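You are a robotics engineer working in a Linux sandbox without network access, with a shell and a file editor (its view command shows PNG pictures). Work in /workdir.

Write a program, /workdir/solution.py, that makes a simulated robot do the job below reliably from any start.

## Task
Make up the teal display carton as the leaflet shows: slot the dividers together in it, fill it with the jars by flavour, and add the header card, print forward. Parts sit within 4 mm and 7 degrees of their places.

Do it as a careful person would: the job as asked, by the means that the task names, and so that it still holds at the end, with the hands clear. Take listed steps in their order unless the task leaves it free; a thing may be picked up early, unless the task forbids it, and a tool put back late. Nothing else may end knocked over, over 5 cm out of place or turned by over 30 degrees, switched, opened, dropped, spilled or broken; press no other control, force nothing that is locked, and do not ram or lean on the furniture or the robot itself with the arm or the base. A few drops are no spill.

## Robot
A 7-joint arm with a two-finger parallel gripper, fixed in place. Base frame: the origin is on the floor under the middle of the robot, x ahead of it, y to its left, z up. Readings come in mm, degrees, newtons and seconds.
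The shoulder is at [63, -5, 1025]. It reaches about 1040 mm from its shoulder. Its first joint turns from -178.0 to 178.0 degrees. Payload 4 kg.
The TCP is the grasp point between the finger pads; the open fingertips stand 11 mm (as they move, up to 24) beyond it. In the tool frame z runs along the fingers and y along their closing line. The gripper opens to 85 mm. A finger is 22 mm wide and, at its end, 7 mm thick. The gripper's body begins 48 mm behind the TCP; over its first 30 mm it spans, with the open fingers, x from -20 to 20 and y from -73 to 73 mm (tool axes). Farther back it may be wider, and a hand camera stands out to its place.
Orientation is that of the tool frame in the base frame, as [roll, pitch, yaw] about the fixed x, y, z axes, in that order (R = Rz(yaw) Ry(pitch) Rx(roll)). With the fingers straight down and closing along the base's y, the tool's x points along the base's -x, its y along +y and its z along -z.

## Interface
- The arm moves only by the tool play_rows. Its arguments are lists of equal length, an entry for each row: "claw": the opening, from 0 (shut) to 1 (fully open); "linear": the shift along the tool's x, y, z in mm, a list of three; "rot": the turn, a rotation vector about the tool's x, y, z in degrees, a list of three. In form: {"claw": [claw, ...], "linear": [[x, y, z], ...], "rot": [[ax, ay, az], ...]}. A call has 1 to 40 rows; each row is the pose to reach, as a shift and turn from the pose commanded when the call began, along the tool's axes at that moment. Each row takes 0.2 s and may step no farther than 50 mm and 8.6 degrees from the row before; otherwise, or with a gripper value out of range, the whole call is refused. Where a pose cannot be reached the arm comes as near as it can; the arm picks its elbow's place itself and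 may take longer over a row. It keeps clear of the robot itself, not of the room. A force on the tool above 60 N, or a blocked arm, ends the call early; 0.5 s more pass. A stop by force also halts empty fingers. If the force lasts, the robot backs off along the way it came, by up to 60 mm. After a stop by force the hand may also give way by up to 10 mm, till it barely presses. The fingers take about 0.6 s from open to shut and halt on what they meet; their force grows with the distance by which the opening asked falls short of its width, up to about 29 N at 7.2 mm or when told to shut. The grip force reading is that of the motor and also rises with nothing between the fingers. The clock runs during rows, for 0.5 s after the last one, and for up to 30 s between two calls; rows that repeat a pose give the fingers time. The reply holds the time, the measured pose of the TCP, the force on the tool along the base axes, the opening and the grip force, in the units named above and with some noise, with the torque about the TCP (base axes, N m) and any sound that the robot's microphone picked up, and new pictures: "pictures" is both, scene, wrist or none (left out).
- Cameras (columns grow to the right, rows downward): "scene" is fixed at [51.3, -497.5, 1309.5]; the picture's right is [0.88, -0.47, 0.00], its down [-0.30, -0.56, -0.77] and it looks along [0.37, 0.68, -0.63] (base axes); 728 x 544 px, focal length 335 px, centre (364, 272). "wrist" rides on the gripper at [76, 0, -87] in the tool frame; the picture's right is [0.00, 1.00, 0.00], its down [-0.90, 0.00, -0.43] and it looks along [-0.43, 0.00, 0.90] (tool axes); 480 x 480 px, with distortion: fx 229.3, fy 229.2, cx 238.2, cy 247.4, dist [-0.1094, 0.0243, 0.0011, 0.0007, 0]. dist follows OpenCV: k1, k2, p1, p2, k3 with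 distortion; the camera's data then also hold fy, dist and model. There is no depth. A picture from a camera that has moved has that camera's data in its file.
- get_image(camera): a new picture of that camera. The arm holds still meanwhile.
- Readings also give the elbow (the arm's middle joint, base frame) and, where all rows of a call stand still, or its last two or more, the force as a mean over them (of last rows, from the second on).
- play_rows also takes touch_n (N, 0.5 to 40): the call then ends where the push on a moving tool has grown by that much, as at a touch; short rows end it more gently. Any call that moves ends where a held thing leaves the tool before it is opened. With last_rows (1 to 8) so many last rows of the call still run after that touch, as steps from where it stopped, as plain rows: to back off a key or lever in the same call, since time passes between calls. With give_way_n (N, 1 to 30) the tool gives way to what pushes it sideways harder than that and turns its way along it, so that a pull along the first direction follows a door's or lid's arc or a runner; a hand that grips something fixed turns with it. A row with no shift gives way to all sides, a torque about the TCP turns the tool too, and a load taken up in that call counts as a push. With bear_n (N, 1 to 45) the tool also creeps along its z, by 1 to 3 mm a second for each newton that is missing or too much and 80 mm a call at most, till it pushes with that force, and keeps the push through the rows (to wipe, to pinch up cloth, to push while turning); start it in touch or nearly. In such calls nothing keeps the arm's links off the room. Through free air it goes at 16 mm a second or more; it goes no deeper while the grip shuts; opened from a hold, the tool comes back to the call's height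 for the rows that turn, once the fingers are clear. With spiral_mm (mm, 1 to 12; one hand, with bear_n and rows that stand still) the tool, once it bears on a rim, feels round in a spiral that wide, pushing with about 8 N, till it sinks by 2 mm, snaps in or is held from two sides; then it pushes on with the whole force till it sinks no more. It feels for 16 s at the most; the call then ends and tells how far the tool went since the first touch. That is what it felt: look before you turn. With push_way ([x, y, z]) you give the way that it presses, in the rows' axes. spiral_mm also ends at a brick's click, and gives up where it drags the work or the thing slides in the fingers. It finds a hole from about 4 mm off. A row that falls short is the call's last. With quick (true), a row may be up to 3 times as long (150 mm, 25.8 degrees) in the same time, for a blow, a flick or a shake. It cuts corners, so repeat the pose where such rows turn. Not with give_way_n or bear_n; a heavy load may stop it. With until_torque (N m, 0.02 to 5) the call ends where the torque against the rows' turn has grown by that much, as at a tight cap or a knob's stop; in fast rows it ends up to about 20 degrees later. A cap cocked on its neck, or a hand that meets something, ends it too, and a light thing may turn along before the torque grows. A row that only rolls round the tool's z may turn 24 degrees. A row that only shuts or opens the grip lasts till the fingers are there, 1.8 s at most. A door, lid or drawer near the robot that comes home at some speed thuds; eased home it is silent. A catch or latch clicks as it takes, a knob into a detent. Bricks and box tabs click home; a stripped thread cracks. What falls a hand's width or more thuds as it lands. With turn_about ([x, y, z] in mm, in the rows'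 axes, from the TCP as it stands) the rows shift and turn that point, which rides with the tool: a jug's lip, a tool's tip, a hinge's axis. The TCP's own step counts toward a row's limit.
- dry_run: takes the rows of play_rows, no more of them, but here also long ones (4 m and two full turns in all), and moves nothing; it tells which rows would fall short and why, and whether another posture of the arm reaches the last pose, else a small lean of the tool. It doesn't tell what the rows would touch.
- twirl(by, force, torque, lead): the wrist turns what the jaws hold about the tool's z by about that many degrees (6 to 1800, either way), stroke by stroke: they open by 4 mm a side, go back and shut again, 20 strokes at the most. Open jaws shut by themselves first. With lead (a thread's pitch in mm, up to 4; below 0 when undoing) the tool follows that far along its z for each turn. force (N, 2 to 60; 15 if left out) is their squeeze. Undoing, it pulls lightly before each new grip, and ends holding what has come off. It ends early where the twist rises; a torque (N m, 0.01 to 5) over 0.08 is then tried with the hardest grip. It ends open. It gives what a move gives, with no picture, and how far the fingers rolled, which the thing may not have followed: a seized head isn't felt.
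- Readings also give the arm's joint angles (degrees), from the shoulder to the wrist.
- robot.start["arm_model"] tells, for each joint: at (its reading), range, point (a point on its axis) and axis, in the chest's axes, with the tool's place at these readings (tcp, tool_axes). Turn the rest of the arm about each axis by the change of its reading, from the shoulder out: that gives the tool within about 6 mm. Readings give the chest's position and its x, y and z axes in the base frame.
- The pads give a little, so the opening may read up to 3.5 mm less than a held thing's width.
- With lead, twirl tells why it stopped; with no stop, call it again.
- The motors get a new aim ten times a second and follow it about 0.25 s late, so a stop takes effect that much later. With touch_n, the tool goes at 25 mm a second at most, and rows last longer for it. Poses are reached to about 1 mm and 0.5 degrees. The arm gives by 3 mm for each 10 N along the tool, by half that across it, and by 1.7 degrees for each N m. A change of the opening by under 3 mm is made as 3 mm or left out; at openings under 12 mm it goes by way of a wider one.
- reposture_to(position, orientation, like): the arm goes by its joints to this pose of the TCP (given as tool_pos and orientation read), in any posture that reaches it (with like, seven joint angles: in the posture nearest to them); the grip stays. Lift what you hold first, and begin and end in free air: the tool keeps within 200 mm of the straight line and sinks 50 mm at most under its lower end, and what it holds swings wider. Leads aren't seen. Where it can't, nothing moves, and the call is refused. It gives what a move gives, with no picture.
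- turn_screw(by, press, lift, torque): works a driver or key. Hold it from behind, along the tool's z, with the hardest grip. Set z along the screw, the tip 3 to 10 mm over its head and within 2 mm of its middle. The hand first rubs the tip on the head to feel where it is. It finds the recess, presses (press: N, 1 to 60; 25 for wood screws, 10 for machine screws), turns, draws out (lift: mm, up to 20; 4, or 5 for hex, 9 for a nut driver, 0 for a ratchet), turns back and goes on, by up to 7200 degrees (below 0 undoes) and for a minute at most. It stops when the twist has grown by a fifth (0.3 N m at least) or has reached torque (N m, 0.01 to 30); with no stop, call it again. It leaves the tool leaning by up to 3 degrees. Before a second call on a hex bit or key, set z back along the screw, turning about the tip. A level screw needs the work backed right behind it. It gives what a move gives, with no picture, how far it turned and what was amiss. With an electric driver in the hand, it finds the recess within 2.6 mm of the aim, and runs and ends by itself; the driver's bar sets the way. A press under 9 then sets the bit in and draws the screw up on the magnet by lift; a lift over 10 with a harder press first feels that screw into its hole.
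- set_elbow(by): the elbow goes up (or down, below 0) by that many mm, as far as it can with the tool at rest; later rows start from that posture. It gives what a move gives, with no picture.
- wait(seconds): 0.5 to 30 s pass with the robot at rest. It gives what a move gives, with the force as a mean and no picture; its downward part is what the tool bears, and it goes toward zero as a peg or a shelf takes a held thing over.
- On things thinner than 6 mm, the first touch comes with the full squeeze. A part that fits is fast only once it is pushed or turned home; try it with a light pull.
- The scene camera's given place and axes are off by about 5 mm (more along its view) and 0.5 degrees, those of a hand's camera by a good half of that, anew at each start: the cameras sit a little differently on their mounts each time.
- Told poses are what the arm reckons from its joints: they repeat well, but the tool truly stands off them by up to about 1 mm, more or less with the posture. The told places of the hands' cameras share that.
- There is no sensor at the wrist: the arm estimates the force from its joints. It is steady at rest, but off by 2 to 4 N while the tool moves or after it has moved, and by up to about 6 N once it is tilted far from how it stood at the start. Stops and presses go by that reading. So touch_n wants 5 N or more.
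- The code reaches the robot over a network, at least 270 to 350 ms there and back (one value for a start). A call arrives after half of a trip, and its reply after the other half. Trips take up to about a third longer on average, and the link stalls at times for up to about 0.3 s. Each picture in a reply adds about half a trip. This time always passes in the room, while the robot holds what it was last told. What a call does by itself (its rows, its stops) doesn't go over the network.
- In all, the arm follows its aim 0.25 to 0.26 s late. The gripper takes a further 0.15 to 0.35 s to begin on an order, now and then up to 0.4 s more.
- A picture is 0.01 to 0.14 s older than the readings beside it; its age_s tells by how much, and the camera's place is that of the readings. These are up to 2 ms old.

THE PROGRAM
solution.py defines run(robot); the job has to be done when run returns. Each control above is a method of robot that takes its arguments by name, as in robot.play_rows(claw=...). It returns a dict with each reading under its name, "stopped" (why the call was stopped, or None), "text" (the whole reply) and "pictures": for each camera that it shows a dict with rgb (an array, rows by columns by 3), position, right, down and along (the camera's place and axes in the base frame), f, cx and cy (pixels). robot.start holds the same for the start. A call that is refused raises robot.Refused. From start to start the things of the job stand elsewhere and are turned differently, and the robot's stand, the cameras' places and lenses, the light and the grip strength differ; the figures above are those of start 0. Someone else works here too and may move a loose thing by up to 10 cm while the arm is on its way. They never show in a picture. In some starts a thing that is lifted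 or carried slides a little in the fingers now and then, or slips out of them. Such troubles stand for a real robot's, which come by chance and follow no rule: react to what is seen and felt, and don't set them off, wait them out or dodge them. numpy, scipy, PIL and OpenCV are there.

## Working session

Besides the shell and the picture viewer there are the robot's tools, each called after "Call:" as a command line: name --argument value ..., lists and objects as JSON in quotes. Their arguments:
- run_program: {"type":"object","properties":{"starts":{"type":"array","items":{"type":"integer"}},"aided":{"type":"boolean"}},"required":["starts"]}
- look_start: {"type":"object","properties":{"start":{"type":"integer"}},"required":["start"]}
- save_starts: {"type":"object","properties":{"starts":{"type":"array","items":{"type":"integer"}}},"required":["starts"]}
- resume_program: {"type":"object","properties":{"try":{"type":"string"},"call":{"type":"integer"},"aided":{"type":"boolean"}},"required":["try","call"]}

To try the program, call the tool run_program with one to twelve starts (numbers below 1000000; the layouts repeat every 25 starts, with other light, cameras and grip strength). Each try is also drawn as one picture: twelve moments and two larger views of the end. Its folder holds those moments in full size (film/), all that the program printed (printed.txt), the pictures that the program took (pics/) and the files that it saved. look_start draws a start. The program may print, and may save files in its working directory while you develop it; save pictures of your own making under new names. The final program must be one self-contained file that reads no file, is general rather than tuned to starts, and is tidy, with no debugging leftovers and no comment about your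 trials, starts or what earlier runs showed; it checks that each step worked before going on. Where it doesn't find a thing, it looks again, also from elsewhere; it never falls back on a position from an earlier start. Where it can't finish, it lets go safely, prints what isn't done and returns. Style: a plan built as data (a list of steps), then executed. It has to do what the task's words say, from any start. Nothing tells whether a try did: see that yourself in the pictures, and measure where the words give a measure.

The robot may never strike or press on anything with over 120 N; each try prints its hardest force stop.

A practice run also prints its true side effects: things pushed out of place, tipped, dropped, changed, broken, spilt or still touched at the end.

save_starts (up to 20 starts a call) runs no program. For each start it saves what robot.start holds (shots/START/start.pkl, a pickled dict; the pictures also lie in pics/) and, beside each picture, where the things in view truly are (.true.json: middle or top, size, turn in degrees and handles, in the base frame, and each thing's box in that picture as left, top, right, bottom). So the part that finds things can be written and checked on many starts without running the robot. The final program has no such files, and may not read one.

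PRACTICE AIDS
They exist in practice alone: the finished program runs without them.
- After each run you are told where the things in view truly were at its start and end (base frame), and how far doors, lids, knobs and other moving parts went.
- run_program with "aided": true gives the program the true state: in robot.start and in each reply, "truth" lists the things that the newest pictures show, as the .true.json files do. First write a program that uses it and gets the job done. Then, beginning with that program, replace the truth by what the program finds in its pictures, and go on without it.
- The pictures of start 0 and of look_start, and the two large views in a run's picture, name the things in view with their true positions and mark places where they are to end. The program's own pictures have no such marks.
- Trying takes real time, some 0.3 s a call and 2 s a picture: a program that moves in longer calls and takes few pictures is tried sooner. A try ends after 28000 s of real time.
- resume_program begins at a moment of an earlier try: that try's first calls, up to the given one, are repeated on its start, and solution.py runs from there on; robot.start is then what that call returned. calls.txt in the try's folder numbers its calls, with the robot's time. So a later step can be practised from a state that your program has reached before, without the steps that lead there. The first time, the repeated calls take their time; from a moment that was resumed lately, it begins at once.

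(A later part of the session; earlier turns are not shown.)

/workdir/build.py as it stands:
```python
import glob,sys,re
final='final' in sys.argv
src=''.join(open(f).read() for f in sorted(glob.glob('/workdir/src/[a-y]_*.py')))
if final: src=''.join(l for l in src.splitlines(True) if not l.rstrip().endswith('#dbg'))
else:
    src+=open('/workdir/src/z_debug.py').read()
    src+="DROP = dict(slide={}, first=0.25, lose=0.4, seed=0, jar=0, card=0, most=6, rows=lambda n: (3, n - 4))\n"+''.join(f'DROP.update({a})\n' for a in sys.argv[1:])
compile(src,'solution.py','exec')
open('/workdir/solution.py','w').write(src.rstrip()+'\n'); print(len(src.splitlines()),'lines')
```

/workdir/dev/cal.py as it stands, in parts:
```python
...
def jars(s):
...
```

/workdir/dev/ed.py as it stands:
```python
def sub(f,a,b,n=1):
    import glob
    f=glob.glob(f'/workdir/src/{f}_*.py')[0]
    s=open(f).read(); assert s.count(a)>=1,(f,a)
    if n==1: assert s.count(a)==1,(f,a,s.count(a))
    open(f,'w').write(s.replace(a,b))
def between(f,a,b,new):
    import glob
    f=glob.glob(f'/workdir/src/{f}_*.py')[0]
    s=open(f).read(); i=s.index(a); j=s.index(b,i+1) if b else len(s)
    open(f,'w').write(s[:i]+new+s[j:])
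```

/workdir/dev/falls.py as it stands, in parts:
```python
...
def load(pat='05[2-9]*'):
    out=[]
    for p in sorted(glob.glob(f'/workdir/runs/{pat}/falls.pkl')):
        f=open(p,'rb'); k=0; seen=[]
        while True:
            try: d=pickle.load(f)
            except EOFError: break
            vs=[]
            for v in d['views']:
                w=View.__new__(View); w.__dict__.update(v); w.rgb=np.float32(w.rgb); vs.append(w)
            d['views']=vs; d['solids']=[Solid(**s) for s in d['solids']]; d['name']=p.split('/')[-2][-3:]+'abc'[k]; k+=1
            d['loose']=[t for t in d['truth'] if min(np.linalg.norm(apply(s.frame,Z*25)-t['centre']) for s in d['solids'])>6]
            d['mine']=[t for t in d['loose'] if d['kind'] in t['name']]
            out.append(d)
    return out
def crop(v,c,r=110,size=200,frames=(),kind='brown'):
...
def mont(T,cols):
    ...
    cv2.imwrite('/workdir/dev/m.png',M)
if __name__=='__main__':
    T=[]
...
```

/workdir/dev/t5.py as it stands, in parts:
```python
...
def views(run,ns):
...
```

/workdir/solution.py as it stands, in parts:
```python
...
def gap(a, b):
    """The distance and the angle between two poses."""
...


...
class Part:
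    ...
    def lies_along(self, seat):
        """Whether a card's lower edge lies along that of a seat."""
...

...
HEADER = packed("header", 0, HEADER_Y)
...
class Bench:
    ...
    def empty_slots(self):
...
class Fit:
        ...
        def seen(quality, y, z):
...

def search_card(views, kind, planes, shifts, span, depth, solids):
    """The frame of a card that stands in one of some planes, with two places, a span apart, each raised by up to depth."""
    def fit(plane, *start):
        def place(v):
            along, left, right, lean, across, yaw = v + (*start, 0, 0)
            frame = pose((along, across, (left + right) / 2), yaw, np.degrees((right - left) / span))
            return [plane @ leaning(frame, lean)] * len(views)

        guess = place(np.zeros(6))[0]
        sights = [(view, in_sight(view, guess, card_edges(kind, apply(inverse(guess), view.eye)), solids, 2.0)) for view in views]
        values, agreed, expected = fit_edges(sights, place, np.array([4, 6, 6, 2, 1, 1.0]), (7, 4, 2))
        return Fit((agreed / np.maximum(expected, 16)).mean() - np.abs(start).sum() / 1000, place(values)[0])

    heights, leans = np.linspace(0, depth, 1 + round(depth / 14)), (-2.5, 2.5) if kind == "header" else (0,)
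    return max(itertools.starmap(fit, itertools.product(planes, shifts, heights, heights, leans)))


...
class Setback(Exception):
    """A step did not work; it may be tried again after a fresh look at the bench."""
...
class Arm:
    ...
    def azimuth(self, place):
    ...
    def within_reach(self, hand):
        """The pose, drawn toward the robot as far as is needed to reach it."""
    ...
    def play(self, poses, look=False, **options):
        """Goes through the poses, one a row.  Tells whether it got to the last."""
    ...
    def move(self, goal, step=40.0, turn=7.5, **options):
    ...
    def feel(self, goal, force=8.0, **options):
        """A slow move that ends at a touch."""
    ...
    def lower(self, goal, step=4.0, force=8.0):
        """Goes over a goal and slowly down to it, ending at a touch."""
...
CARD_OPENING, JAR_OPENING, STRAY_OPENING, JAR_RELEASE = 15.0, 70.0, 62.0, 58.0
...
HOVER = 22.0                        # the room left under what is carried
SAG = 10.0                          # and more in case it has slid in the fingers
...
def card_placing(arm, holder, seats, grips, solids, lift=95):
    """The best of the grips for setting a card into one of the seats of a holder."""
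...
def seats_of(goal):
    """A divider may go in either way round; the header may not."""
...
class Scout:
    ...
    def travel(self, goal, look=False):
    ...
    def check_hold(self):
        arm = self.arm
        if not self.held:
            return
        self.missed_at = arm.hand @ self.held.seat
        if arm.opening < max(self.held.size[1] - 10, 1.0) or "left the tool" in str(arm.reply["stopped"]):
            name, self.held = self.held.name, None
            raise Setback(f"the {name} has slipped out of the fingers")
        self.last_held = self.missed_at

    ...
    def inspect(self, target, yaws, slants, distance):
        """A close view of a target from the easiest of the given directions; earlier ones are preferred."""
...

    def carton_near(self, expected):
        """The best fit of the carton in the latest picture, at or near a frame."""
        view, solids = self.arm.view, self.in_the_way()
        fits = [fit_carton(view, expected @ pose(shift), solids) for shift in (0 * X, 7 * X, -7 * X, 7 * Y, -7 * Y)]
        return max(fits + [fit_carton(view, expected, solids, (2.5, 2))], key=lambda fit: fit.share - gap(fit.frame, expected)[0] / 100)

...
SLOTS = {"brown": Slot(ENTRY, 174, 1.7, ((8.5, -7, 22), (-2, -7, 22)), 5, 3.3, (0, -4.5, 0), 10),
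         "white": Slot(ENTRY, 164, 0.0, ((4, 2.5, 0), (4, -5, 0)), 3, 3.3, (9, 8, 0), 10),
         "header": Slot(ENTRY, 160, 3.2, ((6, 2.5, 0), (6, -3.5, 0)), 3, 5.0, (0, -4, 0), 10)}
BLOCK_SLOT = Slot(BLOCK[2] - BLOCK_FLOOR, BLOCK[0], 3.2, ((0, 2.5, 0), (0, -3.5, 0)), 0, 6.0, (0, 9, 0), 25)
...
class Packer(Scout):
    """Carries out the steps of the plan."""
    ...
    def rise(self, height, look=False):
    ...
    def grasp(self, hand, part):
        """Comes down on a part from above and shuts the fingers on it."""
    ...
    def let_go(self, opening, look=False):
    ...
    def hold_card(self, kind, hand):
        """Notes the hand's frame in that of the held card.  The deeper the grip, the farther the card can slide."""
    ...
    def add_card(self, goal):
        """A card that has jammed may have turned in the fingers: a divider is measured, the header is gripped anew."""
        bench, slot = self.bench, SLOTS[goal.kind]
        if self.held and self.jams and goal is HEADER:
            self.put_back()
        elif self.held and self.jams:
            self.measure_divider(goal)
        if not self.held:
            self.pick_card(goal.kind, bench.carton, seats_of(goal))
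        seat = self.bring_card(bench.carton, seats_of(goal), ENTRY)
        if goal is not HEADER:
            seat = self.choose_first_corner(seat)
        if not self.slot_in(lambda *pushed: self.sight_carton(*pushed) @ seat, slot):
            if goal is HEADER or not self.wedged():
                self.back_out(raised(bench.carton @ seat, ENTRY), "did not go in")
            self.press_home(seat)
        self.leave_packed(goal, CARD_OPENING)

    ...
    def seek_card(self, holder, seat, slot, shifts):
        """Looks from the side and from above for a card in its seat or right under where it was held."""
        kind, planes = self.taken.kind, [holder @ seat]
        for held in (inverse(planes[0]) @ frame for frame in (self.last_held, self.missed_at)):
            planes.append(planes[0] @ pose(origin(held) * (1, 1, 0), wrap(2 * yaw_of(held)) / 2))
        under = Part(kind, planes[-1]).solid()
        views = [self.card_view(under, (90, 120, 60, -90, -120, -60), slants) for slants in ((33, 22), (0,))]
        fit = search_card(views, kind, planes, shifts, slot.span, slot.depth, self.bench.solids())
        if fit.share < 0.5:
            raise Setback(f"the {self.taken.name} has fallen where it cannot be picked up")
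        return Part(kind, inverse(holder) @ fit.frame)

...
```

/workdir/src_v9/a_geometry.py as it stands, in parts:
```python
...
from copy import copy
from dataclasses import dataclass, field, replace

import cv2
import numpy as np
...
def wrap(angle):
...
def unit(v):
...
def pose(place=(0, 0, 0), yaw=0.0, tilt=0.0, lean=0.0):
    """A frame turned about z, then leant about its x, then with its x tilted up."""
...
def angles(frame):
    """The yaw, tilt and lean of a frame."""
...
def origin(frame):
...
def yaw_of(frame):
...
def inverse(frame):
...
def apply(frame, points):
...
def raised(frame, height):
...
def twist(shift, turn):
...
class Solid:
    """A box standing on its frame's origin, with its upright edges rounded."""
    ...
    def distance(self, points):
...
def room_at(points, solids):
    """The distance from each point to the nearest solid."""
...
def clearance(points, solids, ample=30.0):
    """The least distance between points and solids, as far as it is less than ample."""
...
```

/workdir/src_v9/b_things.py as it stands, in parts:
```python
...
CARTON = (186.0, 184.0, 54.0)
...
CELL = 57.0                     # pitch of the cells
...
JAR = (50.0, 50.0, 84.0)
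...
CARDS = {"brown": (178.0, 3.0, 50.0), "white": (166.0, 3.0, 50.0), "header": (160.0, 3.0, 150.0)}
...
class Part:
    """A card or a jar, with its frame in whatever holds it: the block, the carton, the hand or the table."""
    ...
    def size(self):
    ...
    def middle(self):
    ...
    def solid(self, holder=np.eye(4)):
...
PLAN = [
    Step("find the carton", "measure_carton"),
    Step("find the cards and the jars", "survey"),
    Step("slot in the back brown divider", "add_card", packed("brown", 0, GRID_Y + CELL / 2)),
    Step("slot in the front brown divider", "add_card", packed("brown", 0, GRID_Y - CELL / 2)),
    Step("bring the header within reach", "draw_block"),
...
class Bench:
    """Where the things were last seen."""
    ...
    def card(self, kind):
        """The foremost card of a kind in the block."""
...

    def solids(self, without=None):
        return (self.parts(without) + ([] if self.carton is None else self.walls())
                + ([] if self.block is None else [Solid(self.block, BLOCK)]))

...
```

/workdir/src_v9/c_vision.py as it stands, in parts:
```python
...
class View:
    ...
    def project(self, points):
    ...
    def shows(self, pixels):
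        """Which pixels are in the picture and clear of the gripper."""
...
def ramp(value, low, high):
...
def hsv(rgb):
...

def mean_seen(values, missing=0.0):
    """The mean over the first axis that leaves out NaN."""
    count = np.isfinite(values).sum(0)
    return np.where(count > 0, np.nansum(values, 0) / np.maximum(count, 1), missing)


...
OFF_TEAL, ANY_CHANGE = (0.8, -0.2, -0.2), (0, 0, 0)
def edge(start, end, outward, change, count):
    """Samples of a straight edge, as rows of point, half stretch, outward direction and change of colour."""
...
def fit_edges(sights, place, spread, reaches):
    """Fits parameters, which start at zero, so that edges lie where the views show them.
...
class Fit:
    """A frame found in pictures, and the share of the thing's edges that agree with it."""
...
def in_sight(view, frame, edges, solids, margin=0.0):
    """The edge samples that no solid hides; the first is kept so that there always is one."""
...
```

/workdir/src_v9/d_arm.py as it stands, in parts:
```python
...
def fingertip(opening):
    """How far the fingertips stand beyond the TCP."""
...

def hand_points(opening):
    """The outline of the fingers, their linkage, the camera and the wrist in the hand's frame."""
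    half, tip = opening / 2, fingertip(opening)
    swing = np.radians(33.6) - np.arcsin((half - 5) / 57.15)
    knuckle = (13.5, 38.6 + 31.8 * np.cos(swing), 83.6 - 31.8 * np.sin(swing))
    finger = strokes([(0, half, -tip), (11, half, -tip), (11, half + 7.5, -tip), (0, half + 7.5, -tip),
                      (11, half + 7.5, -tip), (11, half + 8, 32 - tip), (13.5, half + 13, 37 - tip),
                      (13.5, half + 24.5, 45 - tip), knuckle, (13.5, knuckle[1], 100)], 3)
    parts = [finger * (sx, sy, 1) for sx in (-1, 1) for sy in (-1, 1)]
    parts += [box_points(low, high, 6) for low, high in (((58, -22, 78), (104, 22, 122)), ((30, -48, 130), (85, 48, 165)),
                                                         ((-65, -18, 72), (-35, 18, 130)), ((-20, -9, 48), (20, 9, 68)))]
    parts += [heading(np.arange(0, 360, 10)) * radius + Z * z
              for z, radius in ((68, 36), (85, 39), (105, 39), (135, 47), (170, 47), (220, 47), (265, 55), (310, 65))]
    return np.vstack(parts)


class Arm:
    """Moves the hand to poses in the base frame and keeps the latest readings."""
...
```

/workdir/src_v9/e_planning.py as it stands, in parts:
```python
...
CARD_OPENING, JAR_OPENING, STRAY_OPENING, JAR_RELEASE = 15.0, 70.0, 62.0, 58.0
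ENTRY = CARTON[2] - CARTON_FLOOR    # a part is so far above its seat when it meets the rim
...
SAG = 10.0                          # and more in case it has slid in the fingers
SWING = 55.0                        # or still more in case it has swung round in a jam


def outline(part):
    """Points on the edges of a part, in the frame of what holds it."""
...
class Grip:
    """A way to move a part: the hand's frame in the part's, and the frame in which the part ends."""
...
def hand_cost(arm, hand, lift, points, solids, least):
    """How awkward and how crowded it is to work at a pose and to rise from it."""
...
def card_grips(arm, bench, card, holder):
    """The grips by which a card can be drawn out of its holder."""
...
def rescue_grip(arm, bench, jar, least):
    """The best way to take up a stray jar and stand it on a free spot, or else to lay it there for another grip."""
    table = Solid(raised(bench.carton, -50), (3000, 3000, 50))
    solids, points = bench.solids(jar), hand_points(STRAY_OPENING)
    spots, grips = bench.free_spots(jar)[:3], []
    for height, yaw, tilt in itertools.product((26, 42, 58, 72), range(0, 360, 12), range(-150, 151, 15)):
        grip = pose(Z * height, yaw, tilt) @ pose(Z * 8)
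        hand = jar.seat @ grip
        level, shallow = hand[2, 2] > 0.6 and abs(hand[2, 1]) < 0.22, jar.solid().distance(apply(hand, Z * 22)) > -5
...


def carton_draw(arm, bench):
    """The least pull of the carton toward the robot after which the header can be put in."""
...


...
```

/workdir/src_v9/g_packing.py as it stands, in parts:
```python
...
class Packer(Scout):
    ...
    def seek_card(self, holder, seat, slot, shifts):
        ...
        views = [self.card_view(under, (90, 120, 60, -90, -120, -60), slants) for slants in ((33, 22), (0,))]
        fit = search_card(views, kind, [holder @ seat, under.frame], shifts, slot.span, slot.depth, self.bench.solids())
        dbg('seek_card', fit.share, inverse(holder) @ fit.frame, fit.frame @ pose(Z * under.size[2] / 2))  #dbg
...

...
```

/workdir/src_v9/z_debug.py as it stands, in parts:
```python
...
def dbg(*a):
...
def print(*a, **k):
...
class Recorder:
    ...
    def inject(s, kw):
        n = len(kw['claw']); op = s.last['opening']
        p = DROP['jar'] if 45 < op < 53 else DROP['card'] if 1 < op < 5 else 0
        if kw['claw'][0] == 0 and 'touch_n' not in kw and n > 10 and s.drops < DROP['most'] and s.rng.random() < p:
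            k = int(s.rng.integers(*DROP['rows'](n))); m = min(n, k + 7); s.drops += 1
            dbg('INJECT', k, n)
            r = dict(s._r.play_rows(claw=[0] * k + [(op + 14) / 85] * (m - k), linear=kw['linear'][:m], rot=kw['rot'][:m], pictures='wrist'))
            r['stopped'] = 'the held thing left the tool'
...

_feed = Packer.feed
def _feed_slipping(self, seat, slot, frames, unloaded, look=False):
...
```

View /workdir/dev/m.png

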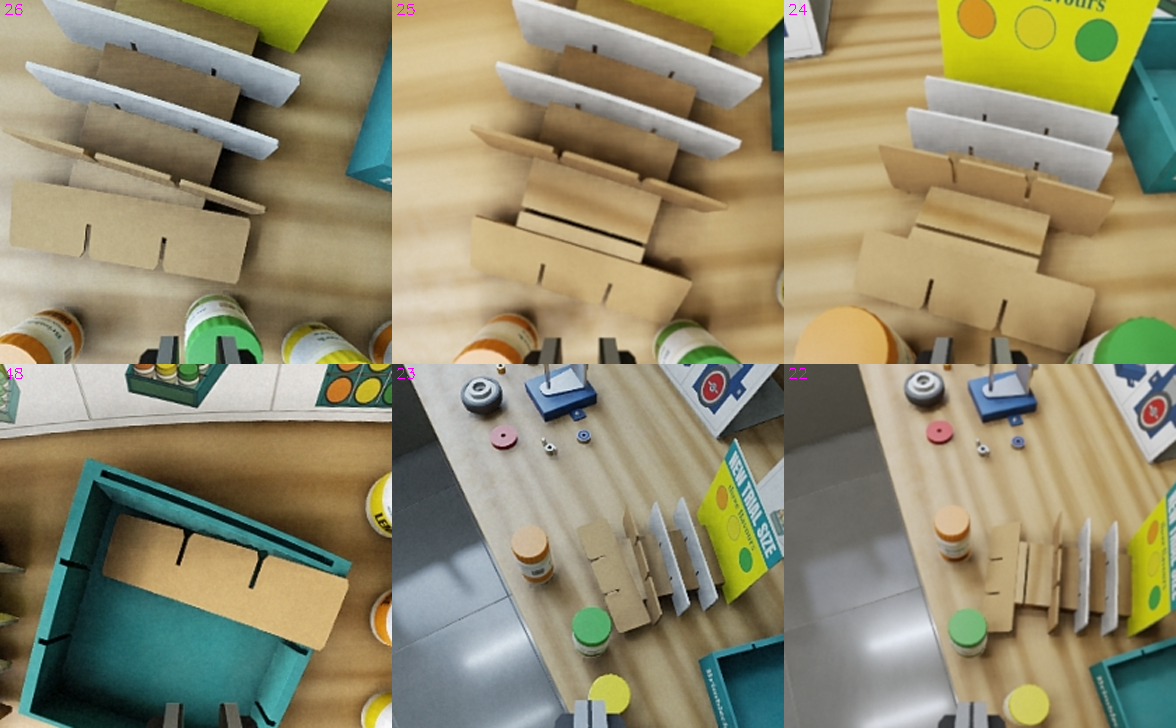

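```bash
cd /workdir/dev; python3 - <<'E'
s=open('falls.py').read()
s=s.replace("            out.append(d)\n","            if d['mine']: out.append(d)\n")
open('falls.py','w').write(s)
E
python3 falls.py
```

```text
(no output)
```

View /workdir/dev/m.png

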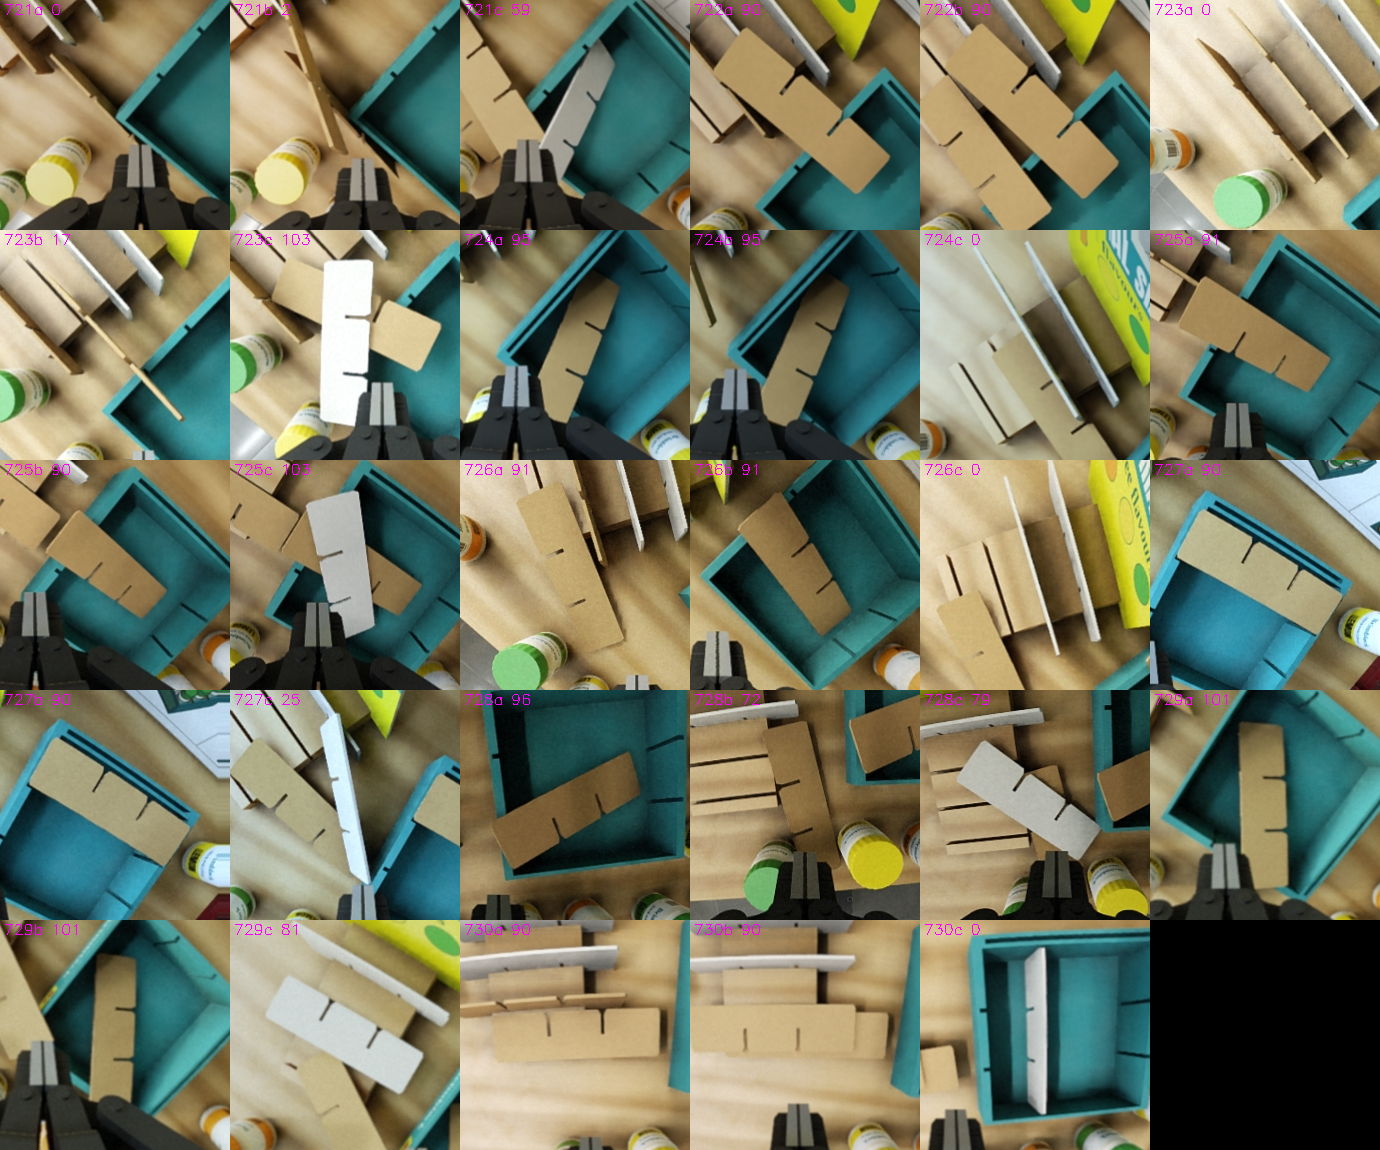

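```bash
cd /workdir/dev; cat >> ../src/c_vision.py <<'E'

def divider_edges(kind):
    """The outline of a divider, from its middle."""
    x, z = CARDS[kind][0] / 2, CARDS[kind][2] / 2
    return np.vstack([side for s in (-1, 1) for side in (edge((-x, 0, s * z), (x, 0, s * z), s * Z, ANY_CHANGE, 12),
                                                         edge((s * x, 0, 3 - z), (s * x, 0, z - 3), s * X, ANY_CHANGE, 4))])


class DividerSearch:
    """Finds a divider in any attitude by its outline, its even colour and its two notches."""

    def __init__(self, views, kind, solids):
        self.views, self.solids, self.edges = views, solids, divider_edges(kind)
        self.colour, side = (tan, 1) if kind == "brown" else (white, -1)
        self.notches = np.array([(x, 0, side * z) for x in (-CELL / 2, CELL / 2) for z in (4, 10, 16)])
        self.face = np.array([(x, 0, z) for x in (-75, -50, -12, 12, 50, 75) for z in (-17, 0, 17)])

    def likeness(self, middles, turns, reach):
        """How clearly the views show dividers, from samples so far to either side of their edges."""
        axes, total, count = turns.as_matrix().transpose(0, 2, 1), 0, 0
        face, edges, notches = (middles[:, None] + points @ axes for points in (self.face, self.edges[:, :3], self.notches))
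        for view in self.views:
            sight = unit(view.eye - middles)
            facing = (sight * axes[:, 1]).sum(1, keepdims=True)
            aside = reach * unit(np.cross(axes[:, ::-1], (facing * sight)[:, None])) * [[-1], [0], [1]]
            shades = np.log(20 + cv2.GaussianBlur(view.rgb, (0, 0), reach / 3))
            shades = np.dstack([shades, self.colour(view.rgb)]).astype(np.float32)
            plain, inner, outer, left, slit, right = (
                cv2.remap(shades, np.float32(view.project(points)), None, cv2.INTER_LINEAR, borderMode=cv2.BORDER_REPLICATE)
                for points in (face, *(edges + s * self.edges[:, 6:9] @ aside for s in (-1, 1)),
                               *(notches + s * 6 * axes[:, :1] for s in (-1, 0, 1))))
            usual = np.median(plain, 1, keepdims=True)
            for points, weight, found in (
                    (face, 0.7, plain[..., 3] - 1.5 * unlike(plain, usual, 0.4)),
                    (edges, 1.0, inner[..., 3] * unlike(inner, outer, 0.12) * (1 - unlike(inner, usual, 0.8))),
                    (notches, 2.5, np.minimum(unlike(slit, left, 0.3), unlike(slit, right, 0.3)) - unlike(left, right, 0.3))):
                weights = weight * ramp(np.abs(facing), 0.05, 0.4) * view.shows(view.project(points))
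                total, count = total + (weights * found).sum(1), count + weights.sum(1)
        return total / (count + 25) - (room_at(face, self.solids) < 0).mean(1)

    def refined(self, middle, turn):
        frame = twist(middle, turn.as_rotvec(degrees=True))
        sights = [(view, in_sight(view, raised(frame, 3), self.edges, self.solids)) for view in self.views]
        values = fit_edges(sights, lambda v: [frame @ twist(v[:3], v[3:])] * len(sights), np.full(6, 2.0), (3, 2))[0]
        return frame @ twist(values[:3], values[3:]) @ pose(-Z * self.edges[:, 2].max())

    def best(self, near, span):
        """The best match around a place, found by mutation and selection."""
        random, count = np.random.default_rng(0), 30000
        middles = near + random.uniform(-1, 1, (count, 3)) * span
        turns = Rotation.from_euler("ZYX", random.uniform(-1, 1, (count, 3)) * (90, 30, 140), degrees=True)
        scores = self.likeness(middles, turns, 7)
        for spread, reach, kept in np.geomspace((8, 7, 500), (0.5, 2.5, 6), 24):
            brood = 4000 // int(kept)
            parents = np.repeat(np.argsort(-scores)[:int(kept)], brood)
            change = random.normal(0, spread, (len(parents), 6)) * (random.random((len(parents), 6)) < 0.4)
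            middles = middles[parents] + turns[parents].apply(change[:, :3] * (3, 1.5, 1))
            turns = turns[parents] * Rotation.from_rotvec(change[:, 3:] * (2.5, 0.7, 1), degrees=True)
            turns[::brood] = turns[::brood] * Rotation.from_rotvec(np.pi * X)
            scores = self.likeness(middles, turns, reach)
            fittest = scores.reshape(-1, brood).argmax(1) + np.arange(0, len(parents), brood)
            middles, turns, scores = middles[fittest], turns[fittest], scores[fittest]
        return Fit(scores.max(), self.refined(middles[scores.argmax()], turns[int(scores.argmax())]))

E
cat > a2.py <<'E'
from ed import *
sub('c','''def mean_seen(''','''def tan(rgb):
    hue, saturation, _ = hsv(rgb)
    return ramp(np.abs(hue - 36), 30, 18) * ramp(saturation, 0.1, 0.22)


def unlike(one, other, scale):
    """How much two colours differ, from 0 to 1."""
    return np.tanh(np.linalg.norm((one - other)[..., :3], axis=-1) / scale)


def mean_seen(''')
E
python3 a2.py; cat > f1.py <<'E'
from falls import *
import time, multiprocessing as mp
cv2.setNumThreads(1)
D=[d for d in load() if len(sys.argv)<2 or any(a in d['name'] for a in sys.argv[1:])]
def one(k):
    d=D[k]; t0=time.time()
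    near=(origin(d['missed'])*0.6+0.4*origin(d['last']))*(1,1,0)+Z*(d['table']+35)
    table=Solid(pose(Z*(d['table']-52)),(3000,3000,50))
    fit=DividerSearch(d['views'],d['kind'],d['solids']+[table]).best(near,np.array((110,110,35)))
    c=apply(fit.frame,Z*25); t=min(d['mine'],key=lambda t:np.linalg.norm(t['centre']-c))
    im=crop(d['views'][2],t['centre'],115,200,[fit.frame],d['kind']); cv2.putText(im,d['name'],(3,14),0,0.5,(255,0,255),1)
    return f"{d['name']} {fit.share:.2f} d{(c-t['centre']).round().astype(int)} y{wrap(2*(yaw_of(fit.frame)-t['yaw']))/2:.0f} t{np.degrees(np.arccos(fit.frame[2,2])):.0f}/{t['tilt']} m{np.linalg.norm((origin(d['missed'])-t['centre'])[:2]):.0f} {time.time()-t0:.0f}s",im,(d['name'],fit.share,fit.frame)
with mp.Pool(2) as p: R=p.map(one,range(len(D)))
print('\n'.join(r[0] for r in R)); mont([r[1] for r in R],6); pickle.dump([r[2] for r in R],open('fits.pkl','wb'))
E
OMP_NUM_THREADS=1 python3 f1.py
```

```text
721a 0.37 d[24 85 26] y38 t107/0 m153 10s
721b 0.37 d[-78 -30  22] y6 t61/2 m114 8s
721c 0.67 d[-1  1  0] y-1 t63/59 m33 11s
722a 0.80 d[0 0 1] y-0 t88/90 m117 9s
722b 0.80 d[-1 -1  1] y0 t90/90 m124 12s
723a 0.39 d[   1 -152  -18] y-86 t138/0 m160 11s
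723b 0.50 d[  5   2 -14] y5 t11/17 m123 11s
723c 0.83 d[0 1 2] y0 t103/103 m91 9s
724a 0.43 d[0 0 3] y-0 t95/95 m32 11s
724b 0.44 d[-42  26  19] y-7 t88/95 m23 10s
724c 0.37 d[ 1 59 -1] y2 t14/0 m160 12s
725a 0.73 d[ 0 -1  3] y1 t91/91 m51 10s
725b 0.74 d[-1 -1  3] y1 t94/90 m104 10s
725c 0.74 d[-1 -1  2] y1 t100/103 m14 10s
726a 0.70 d[-1  0  2] y-0 t92/91 m160 10s
726b 0.62 d[ 0 -1  4] y1 t92/91 m228 9s
726c 0.29 d[-8  9 28] y-0 t6/0 m114 9s
727a 0.68 d[-1  1  2] y-0 t88/90 m27 11s
727b 0.75 d[-1  0  1] y-0 t88/90 m82 11s
727c 0.76 d[ 0 -1  0] y-0 t29/25 m94 12s
728a 0.66 d[-1  1  2] y-1 t96/96 m54 8s
728b 0.70 d[-1  1  2] y-1 t95/96 m89 9s
728c 0.77 d[-1 -1  2] y0 t79/79 m95 9s
729a 0.60 d[2 1 3] y-0 t100/101 m40 9s
729b 0.69 d[1 1 1] y-0 t94/95 m91 9s
729c 0.83 d[1 1 0] y0 t84/81 m132 9s
730a 0.76 d[ 1 -1  2] y-0 t90/90 m53 8s
730b 0.69 d[ 1 -1  2] y0 t89/90 m45 9s
730c 0.60 d[-1  0  3] y-0 t2/0 m0 9s
```

```bash
cd /workdir/dev; cat > a3.py <<'E'
from ed import *
sub('c','''        sights = [(view, in_sight(view, raised(frame, 3), self.edges, self.solids)) for view in self.views]
        values = fit_edges(sights, lambda v: [frame @ twist(v[:3], v[3:])] * len(sights), np.full(6, 2.0), (3, 2))[0]
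''','''        sights = [(view, in_sight(view, raised(frame, 3), self.edges, self.solids)) for view in self.views]
        faces = [pose(1.5 * Y * np.sign(apply(inverse(frame), view.eye))) for view in self.views]
        values = fit_edges(sights, lambda v: [frame @ twist(v[:3], v[3:]) @ face for face in faces], np.full(6, 2.0), (3, 2))[0]
''')
sub('c','np.random.default_rng(0), 30000','np.random.default_rng(int(self.views[0].rgb.sum())), 30000')
sub('b','''    def solids(self, without=None):''','''    def table_top(self):
        return Solid(pose(Z * (self.table - 50)), (3000, 3000, 50))

    def solids(self, without=None):''')
sub('e','''    table = Solid(raised(bench.carton, -50), (3000, 3000, 50))
    solids, points = bench.solids(jar), hand_points(STRAY_OPENING)''','''    table, solids, points = bench.table_top(), bench.solids(jar), hand_points(STRAY_OPENING)''')
sub('e','''def carton_draw(''','''def reach_cost(arm, hand, opening, solids):
    """How awkward and how crowded it is to come to a pose along the fingers."""
    if hand[2, 2] < 0.55:
        return np.inf
    points = hand_points(opening)
    points = np.vstack([points] + [points[points[:, 2] < 0] + Z * back for back in (15, 30, 45)])
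    return hand_cost(arm, hand, 60, points, solids, -1) + 6 * (1 - hand[2, 2])


def scooping(rest, lean):
    """The hand whose lower finger holds up the top edge of a divider that leans so far from a rest."""
    top = rest @ pose(lean=-lean) @ pose((0, 1.5, ENTRY), lean=lean - SCOOP_LEAN)
    return top @ pose((0, -SCOOP_OPENING / 2, fingertip(SCOOP_OPENING) - 27))


def scoop_path(rest, yaw):
    """The hand dips beside a divider that lies flat, gets a finger under it and rolls it up."""
    under = scooping(rest, 90)
    path = [pose(rest[:3, 1] * back + Z * up) @ under for back, up in ((26, 40), (26, 20), (26, 0), (17, 0), (8, 0))]
    return [hand @ pose(yaw=yaw) for hand in path + [scooping(rest, lean) for lean in np.linspace(90, SCOOP_LEAN, 10)]]


def bridges(arm, bench, kind):
    """The ways to lay a divider flat across the carton and to scoop it up there, as (cost, frame, path of the hand)."""
    solids, points, found = bench.solids(), hand_points(SCOOP_OPENING), []
    half = np.arange(15, CARDS[kind][0] / 2 - 6)
    under = np.array([[[(s * x, y, -1) for x in half] for s in (-1, 1)] for y in (-8, 15, 38)])
    for yaw, x, y in itertools.product(range(0, 360, 15), (0, -30, 30), range(20, 100, 15)):
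        rest = bench.carton @ pose(yaw=yaw) @ pose((x, -y, CARTON[2]))
        flat = rest @ pose(1.5 * Z, lean=-90)
        if room_at(apply(rest, under), solids).min(-1).max() < 0 and clearance(outline(Part(kind, raised(flat, 8))), solids) > 7:
            for path in (scoop_path(rest, 0), scoop_path(rest, 180)):
                found.append((max(hand_cost(arm, path[k], 40, points, solids, 3) for k in (2, 4, 5, 9, -1)), flat, path))
    return sorted((way for way in found if np.isfinite(way[0])), key=lambda way: way[0])


def width_across(kind, hand):
    """How wide a card is between the fingers of a hand, given in its frame."""
    return np.abs(hand[:3, 1]) @ CARDS[kind]


def edge_grips(arm, bench, card):
    """The grips from edge to edge on a fallen divider."""
    solids, grips = [solid for solid in bench.solids() + [bench.table_top()] if solid.distance(card.middle) < 250], []
    face = pose(Z * card.size[2] / 2, lean=-90 * np.sign(card.seat[2, 1]))
    for along, yaw, tilt, lean in itertools.product(np.linspace(-0.42, 0.42, 9) * card.size[0], (0, 180),
                                                    range(-36, 37, 12), range(-20, 21, 10)):
        grip = face @ pose(X * along, yaw, tilt, lean)
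        width = width_across(card.kind, grip)
        grip = grip @ pose(Z * (fingertip(width) - width / 2 * np.tan(np.radians(abs(lean)))))
        cost = abs(along) / 20 + abs(tilt) / 10 + abs(lean) / 3 + reach_cost(arm, card.seat @ grip, width + EDGE_ROOM, solids)
        grips.append(Grip(cost, grip))
    return sorted(grip for grip in grips if np.isfinite(grip.cost))


def face_grips(arm, bench, card):
    """The usual grips, as far as they can be had on a card that stands askew."""
    solids = bench.solids() + [bench.table_top()]
    return [grip for grip in card_grips(arm, bench, Part(card.kind, pose()), card.seat)
            if np.isfinite(reach_cost(arm, card.seat @ grip.hand, CARD_OPENING, solids))]


def carton_draw(''')
sub('e','''has swung round in a jam
''','''has swung round in a jam
EDGE_ROOM, EDGE_SQUEEZE = 8.0, 2.5  # a fallen divider is taken by its edges, so lightly that it does not buckle
SCOOP_OPENING, SCOOP_LEAN = 38.0, 45.0
''')
sub('d','def hand_points(opening):','@cache\ndef hand_points(opening):')
sub('a','from dataclasses import dataclass, field, replace\n','from dataclasses import dataclass, field, replace\nfrom functools import cache\n')
E
python3 a3.py; cat > f2.py <<'E'
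from falls import *
import time, rec
D={d['name']:d for d in load()}
def make_arm(run):
    R=rec.load(run); st=rec.dec(R[0][2]); im=rec.dec(R[1][2])
    return Arm(types.SimpleNamespace(start=st,get_image=lambda camera:im))
def make_bench(d):
    b=Bench(d['carton'],d['block'],[])
    for s in d['solids']:
        k=[k for k in CARDS if CARDS[k]==s.size]
        if k: b.stock.append(Part(k[0],inverse(b.block)@s.frame))
        elif s.size==JAR: b.jars.append(Part('lemon',s.frame))
    return b
if __name__=='__main__':
  for name,share,frame in pickle.load(open('fits.pkl','rb')):
    d=D[name]
    if share<0.42: continue
    arm=make_arm('052_start'+name[:3]); b=make_bench(d); card=Part(d['kind'],frame); t0=time.time()
    e=edge_grips(arm,b,card); f=face_grips(arm,b,card); t1=time.time()
    s=''
    for n,kind in (((),'brown'),((2,),'brown'),((2,3),'white'),((2,3,5),'white')):
        b.contents=[PLAN[k].part for k in n]; w=bridges(arm,b,kind); s+=f' {len(w)}:{w[0][0]:.0f}' if w else ' NONE'
    print(name,'edge',len(e),f'{e[0].cost:.1f} {origin(e[0].hand)[0]:.0f} {angles(frame@e[0].hand).round()[1:]}' if e else '','face',len(f),'bridges',s,f'{t1-t0:.1f} {time.time()-t1:.1f}')
E
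OMP_NUM_THREADS=1 python3 f1.py | awk '{printf "%s | ", $0} NR%2==0 {print ""}'; echo; python3 f2.py
```

```text
721a 0.36 d[22 73 30] y23 t35/0 m153 10s | 721b 0.37 d[137  83  -8] y4 t43/25 m159 9s | 
721c 0.67 d[0 0 1] y-1 t60/59 m33 10s | 722a 0.80 d[0 0 0] y-0 t88/90 m117 8s | 
722b 0.80 d[-1 -1  0] y0 t90/90 m124 8s | 723a 0.38 d[   0 -152  -19] y-86 t137/0 m160 10s | 
723b 0.45 d[  86 -152  -38] y12 t67/17 m123 10s | 723c 0.83 d[0 1 0] y0 t103/103 m91 10s | 
724a 0.44 d[102 -85  21] y81 t125/95 m32 9s | 724b 0.43 d[-43  28  22] y-3 t92/95 m23 11s | 
724c 0.37 d[ 1 59 -4] y1 t15/0 m160 10s | 725a 0.73 d[ 1 -1  2] y1 t91/91 m51 11s | 
725b 0.74 d[-1 -1  2] y1 t94/90 m104 8s | 725c 0.74 d[ 0 -1  0] y1 t100/103 m14 11s | 
726a 0.70 d[0 0 1] y0 t93/91 m160 10s | 726b 0.62 d[-1  1  0] y-0 t89/91 m25 14s | 
726c 0.27 d[19 15 25] y1 t2/0 m114 14s | 727a 0.68 d[-1  1  0] y-0 t89/90 m27 9s | 
727b 0.75 d[-1  0  0] y-0 t88/90 m82 10s | 727c 0.75 d[-1 -1  2] y-0 t27/25 m94 9s | 
728a 0.66 d[-1  1  1] y-1 t96/96 m54 13s | 728b 0.70 d[-2  2  1] y-1 t95/96 m89 10s | 
728c 0.77 d[-1  0  1] y0 t79/79 m95 11s | 729a 0.60 d[2 1 2] y-0 t100/101 m40 9s | 
729b 0.69 d[1 1 0] y-0 t94/95 m91 10s | 729c 0.83 d[ 1  1 -1] y0 t84/81 m132 9s | 
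730a 0.76 d[ 1 -1  2] y-0 t90/90 m53 9s | 730b 0.69 d[ 1 -1  1] y0 t89/90 m45 9s | 
730c 0.60 d[ 0 -1  0] y-1 t0/0 m0 11s | 
721c edge 158 2.2 -4 [-13.  30.] face 7 bridges  10:0 36:0 12:0 2:5 0.4 5.3
722a edge 261 0.1 0 [ 2. -2.] face 0 bridges  10:0 35:0 9:0 2:5 0.5 5.9
722b edge 347 0.0 0 [2. 0.] face 0 bridges  10:0 35:0 9:0 2:5 0.5 5.7
723b edge 30 9.7 -19 [20.  4.] face 0 bridges  10:0 32:0 9:0 2:5 0.3 5.5
723c edge 228 1.4 -4 [  6. -13.] face 0 bridges  10:0 32:0 9:0 2:5 0.4 5.3
724a edge 76 11.3 -5 [-38. -16.] face 0 bridges  10:0 24:0 4:0 NONE 0.2 5.4
724b edge 172 2.9 -8 [-3.  2.] face 0 bridges  10:0 24:0 4:0 NONE 0.6 5.3
725a edge 341 0.9 0 [-22.   1.] face 0 bridges  6:0 32:0 12:0 2:5 0.8 5.4
725b edge 91 0.9 0 [-1. -4.] face 0 bridges  10:0 34:0 12:0 2:5 0.6 5.8
725c edge 295 0.3 0 [14. 10.] face 0 bridges  10:0 34:0 12:0 2:5 0.6 5.4
726a edge 60 3.7 -19 [10. -3.] face 0 bridges  8:1 23:0 6:0 2:5 0.6 5.6
726b edge 303 0.5 0 [17. -1.] face 0 bridges  8:1 23:0 6:0 2:5 0.6 5.4
727a edge 286 0.3 0 [-1. -1.] face 0 bridges  10:0 36:0 11:0 2:5 0.5 6.0
727b edge 276 0.4 0 [-1. -2.] face 0 bridges  10:0 36:0 11:0 2:5 0.6 5.9
727c edge 61 5.8 0 [ 11. -53.] face 27 bridges  10:0 36:0 11:0 2:5 0.3 5.9
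728a edge 239 1.3 -4 [-5.  6.] face 0 bridges  5:0 32:0 7:0 NONE 0.8 5.9
728b edge 241 1.3 -4 [-4.  5.] face 0 bridges  5:0 32:0 7:0 NONE 0.7 5.1
728c edge 137 0.6 0 [13. 11.] face 0 bridges  5:0 32:0 7:0 NONE 0.8 5.0
729a edge 222 2.5 -8 [ 7. 10.] face 0 bridges  6:0 14:0 4:1 NONE 0.5 4.6
729b edge 220 1.2 -4 [ 1. -4.] face 0 bridges  6:0 18:0 4:1 NONE 0.4 4.5
729c edge 80 5.0 -74 [12.  6.] face 0 bridges  6:0 18:0 4:1 NONE 0.4 4.8
730a edge 85 4.1 75 [-1. -0.] face 0 bridges  5:0 24:0 6:0 NONE 0.6 5.0
730b edge 216 0.8 0 [-0.  1.] face 0 bridges  5:0 22:0 6:0 NONE 0.8 5.1
730c edge 0  face 66 bridges  5:0 28:0 6:0 NONE 0.2 5.4
```

```bash
cd /workdir/dev; cat > a4.py <<'E'
from ed import *
between('e','def scoop_path(','def bridges(','''def scoop_path(rest, yaw):
    """The hand gets a finger under a divider that lies flat and rolls it up."""
    path = [pose(rest[:3, 1] * 7) @ scooping(rest, 90) @ pose(Z * back) for back in range(60, -1, -15)]
    return [hand @ pose(yaw=yaw) for hand in path + [scooping(rest, lean) for lean in np.linspace(90, SCOOP_LEAN, 10)]]


''')
between('e','def bridges(','def width_across(','''def bridge(arm, bench, held):
    """Where to lay a divider flat across the carton: the hand's frame for that, and its path to scoop it up there."""
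    solids, points, best = bench.solids(), hand_points(SCOOP_OPENING), (np.inf, None, None)
    half = np.arange(15, held.size[0] / 2 - 6)
    under = np.array([[[(s * x, y, -1) for x in half] for s in (-1, 1)] for y in (-8, 15, 38)])
    for yaw, x, y in itertools.product(range(0, 360, 15), (0, -28, 28), range(5, 100, 10)):
        rest = bench.carton @ pose(yaw=yaw) @ pose((x, -y, CARTON[2]))
        hand = rest @ pose(2 * Z, lean=-90) @ inverse(held.seat)
        if room_at(apply(rest, under), solids).min(-1).max() < 0 and clearance(apply(raised(hand, 8), outline(held)), solids) > 7:
            for path in (scoop_path(rest, 0), scoop_path(rest, 180)):
                cost = (max(hand_cost(arm, pose_, 40, points, solids, 3) for pose_ in (*path[4:6], path[-1]))
                        + hand_cost(arm, raised(hand, 10), 60, hand_points(JAR_RELEASE), solids, -1))
                best = min(best, (cost, hand, path), key=lambda way: way[0])
    return best[1:]


''')
sub('e','hand_cost(arm, pose_, 40, points, solids, 3) for pose_ in','hand_cost(arm, stage, 40, points, solids, 3) for stage in')
sub('f','''    def carton_near(self''','''    def sight_fallen(self, kind):
        """Finds a divider that has fallen somewhere on its way: roughly at first, then from views all round it."""
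        arm, bench = self.arm, self.bench
        arm.claw = 0.0
        for way in (0.75, 0.15):
            place = way * origin(self.missed_at) + (1 - way) * origin(self.last_held)
            for span in (120, 50):
                place = place * (1, 1, 0) + Z * (bench.table + 40)
                views = [self.inspect(place, arm.azimuth(place) + np.array(turns), (26, 16), 270)
                         for turns in ((90, 70, 45), (0, 20, -20), (-90, -70, -45))]
                fit = DividerSearch(views, kind, bench.solids() + [bench.table_top()]).best(place, (span, span, 40))
                place = Part(kind, fit.frame).middle
                dbg('sight_fallen', fit.share, fit.frame @ pose(Z * 25))  #dbg
            if fit.share > 0.52:
                return Part(kind, fit.frame)
        raise Setback(f"the fallen {kind} card is not in sight")

    def carton_near(self''')
sub('f','max(self.held.size[1] - 10, 1.0)','max(self.held.size[1] - 10, arm.claw + 1.0)')
sub('g','''        kind, planes = self.taken.kind, [holder @ seat]
        for held in (inverse(planes[0]) @ frame for frame in (self.last_held, self.missed_at)):
            planes.append(planes[0] @ pose(origin(held) * (1, 1, 0), wrap(2 * yaw_of(held)) / 2))
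        under = Part(kind, planes[-1]).solid()
''','''        kind, held = self.taken.kind, inverse(holder @ seat) @ self.missed_at
        under = Part(kind, seat @ pose(origin(held) * (1, 1, 0), wrap(2 * yaw_of(held)) / 2)).solid(holder)
''')
sub('g','kind, planes, shifts','kind, [holder @ seat, under.frame], shifts')
between('g','        if fit.share < 0.5:\n            raise Setback(f"the {self.taken.name} has fallen','    # Jars.','''        return Part(kind, inverse(holder) @ fit.frame) if fit.share > 0.5 else None

    def find_card(self, goal=None):
        """Finds a card that has left the fingers.  Unless it is in the block or in its place, it is taken up again."""
        bench = self.bench
        if goal and gap(self.missed_at, bench.carton)[0] < gap(self.missed_at, bench.block)[0]:
            card = self.seek_card(bench.carton, goal.seat, SLOTS[goal.kind], (-9, 0, 9))
            if card and card.lies_along(goal.seat):
                bench.contents.append(goal)
                self.taken = None
            elif card:
                self.retake_card(replace(card, seat=bench.carton @ card.seat), goal)
        else:
            seat = min(bench.empty_slots(), key=lambda slot: gap(self.missed_at, bench.block @ slot)[0])
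            if card := self.seek_card(bench.block, seat, BLOCK_SLOT, range(-30, 31, 10)):
                bench.stock.append(replace(card, seat=seat @ pose(X * card.middle[0])) if card.lies_along(seat) else card)
                self.taken = None
        if self.taken and not self.held:
            if self.taken.kind == "header":
                raise Setback(f"the {self.taken.name} has fallen where it cannot be picked up")
            card = self.sight_fallen(self.taken.kind)
            if not self.retake_card(card, goal):
                self.lift_by_edges(card)

    def retake_card(self, card, goal):
        """Takes up a card that stands askew, if the fingers have room at its faces.  Tells whether it did."""
        arm, bench = self.arm, self.bench
        grip = card_placing(arm, bench.carton, seats_of(goal), face_grips(arm, bench, card), bench.solids())
        if grip.hand is None:
            return False
        hand, arm.claw = card.seat @ grip.hand, CARD_OPENING
        self.travel(arm.within_reach(card.seat @ raised(grip.hand, 60)))
        arm.feel(hand)
        self.grasp(hand, card)
        self.hold_card(card.kind, grip.hand)
        self.jams += 1
        self.rise(ENTRY + HOVER)
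        return True

    def lift_by_edges(self, card):
        """Takes up a divider that lies flat.  The fingertips reach as deep as they can, and farther as they shut."""
        arm = self.arm
        grip = min(edge_grips(arm, self.bench, card), default=None)
        if grip is None:
            raise Setback(f"the {card.name} has fallen where it cannot be picked up")
        hand, width = card.seat @ grip.hand, width_across(card.kind, grip.hand)
        dbg('edges', grip.cost, origin(grip.hand), hand, width)  #dbg
        arm.claw = width + EDGE_ROOM
        self.travel(hand @ pose(Z * 45))
        if not arm.feel(hand @ pose(-Z * 5), force=6):
            arm.move(arm.aim @ pose(Z * (fingertip(width) - fingertip(arm.claw))))
        arm.grip(width - EDGE_SQUEEZE)
        dbg('edge grip', inverse(hand) @ arm.hand, arm.opening)  #dbg
        if arm.opening < arm.claw + 1.0:
            self.let_go(width + EDGE_ROOM)
            raise Setback(f"the fingers did not shut on the {card.name}")
        self.held, self.sag = replace(card, seat=inverse(arm.hand) @ card.seat), SAG
        self.check_hold()
        self.rise(ENTRY + HOVER)

    def stand_up(self):
        """Lays the divider that is held by its edges across the carton, and scoops it up by its faces."""
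        arm, card = self.arm, self.held
        hand, path = bridge(arm, self.bench, card)
        if hand is None:
            raise Setback(f"there is no room to turn the {card.name} up")
        dbg('bridge', inverse(self.bench.carton) @ hand @ card.seat)  #dbg
        self.travel(raised(hand, HOVER + 2 * SAG))
        arm.lower(hand, force=6)
        self.check_hold()
        self.let_go(JAR_RELEASE)
        arm.claw = SCOOP_OPENING
        self.travel(path[0])
        if not arm.play(path, touch_n=8):
            arm.move(path[0], step=10)
            raise Setback(f"the fingers met something on their way to the {card.name}")
        arm.grip(0.0)
        self.hold_card(card.kind, pose(Z * card.size[2]))
        self.jams += 1
        self.rise(ENTRY)

''')
sub('g','''        if self.held and self.jams and goal is HEADER:''','''        if self.held and self.arm.claw:
            self.stand_up()
        if self.held and self.jams and goal is HEADER:''')
sub('z','''p = DROP['jar'] if 45 < op < 53 else DROP['card'] if 1 < op < 5 else 0''','''p = DROP['jar'] if 45 < op < 53 else DROP['card'] if 1 < op < 5 else 0
        if DROP.get('once'):
            pk = _PK[0]; key = (pk.held and pk.held.kind, len(pk.bench.contents))
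            p = DROP['once'].get(key[1], 0) if key[0] in ('brown', 'white') and key not in s.seen and 'touch_n' not in kw and n > 10 else 0
            if p: s.seen[key] = 1''')
sub('z','''_feed = Packer.feed''','''_PK, _init = [None], Packer.__init__
def _init2(self, robot): _PK[0] = self; _init(self, robot)
Packer.__init__ = _init2
_feed = Packer.feed''')
E
python3 a4.py; cd ..; python3 build.py "once={0:1,1:1,2:1,3:1},rows=lambda n:(1,n-5)"
cat > dev/short_tail.py <<'E'

PLAN[:] = PLAN[:8]
E
cat dev/short_tail.py >> solution.py
```

```text
2312 lines
```

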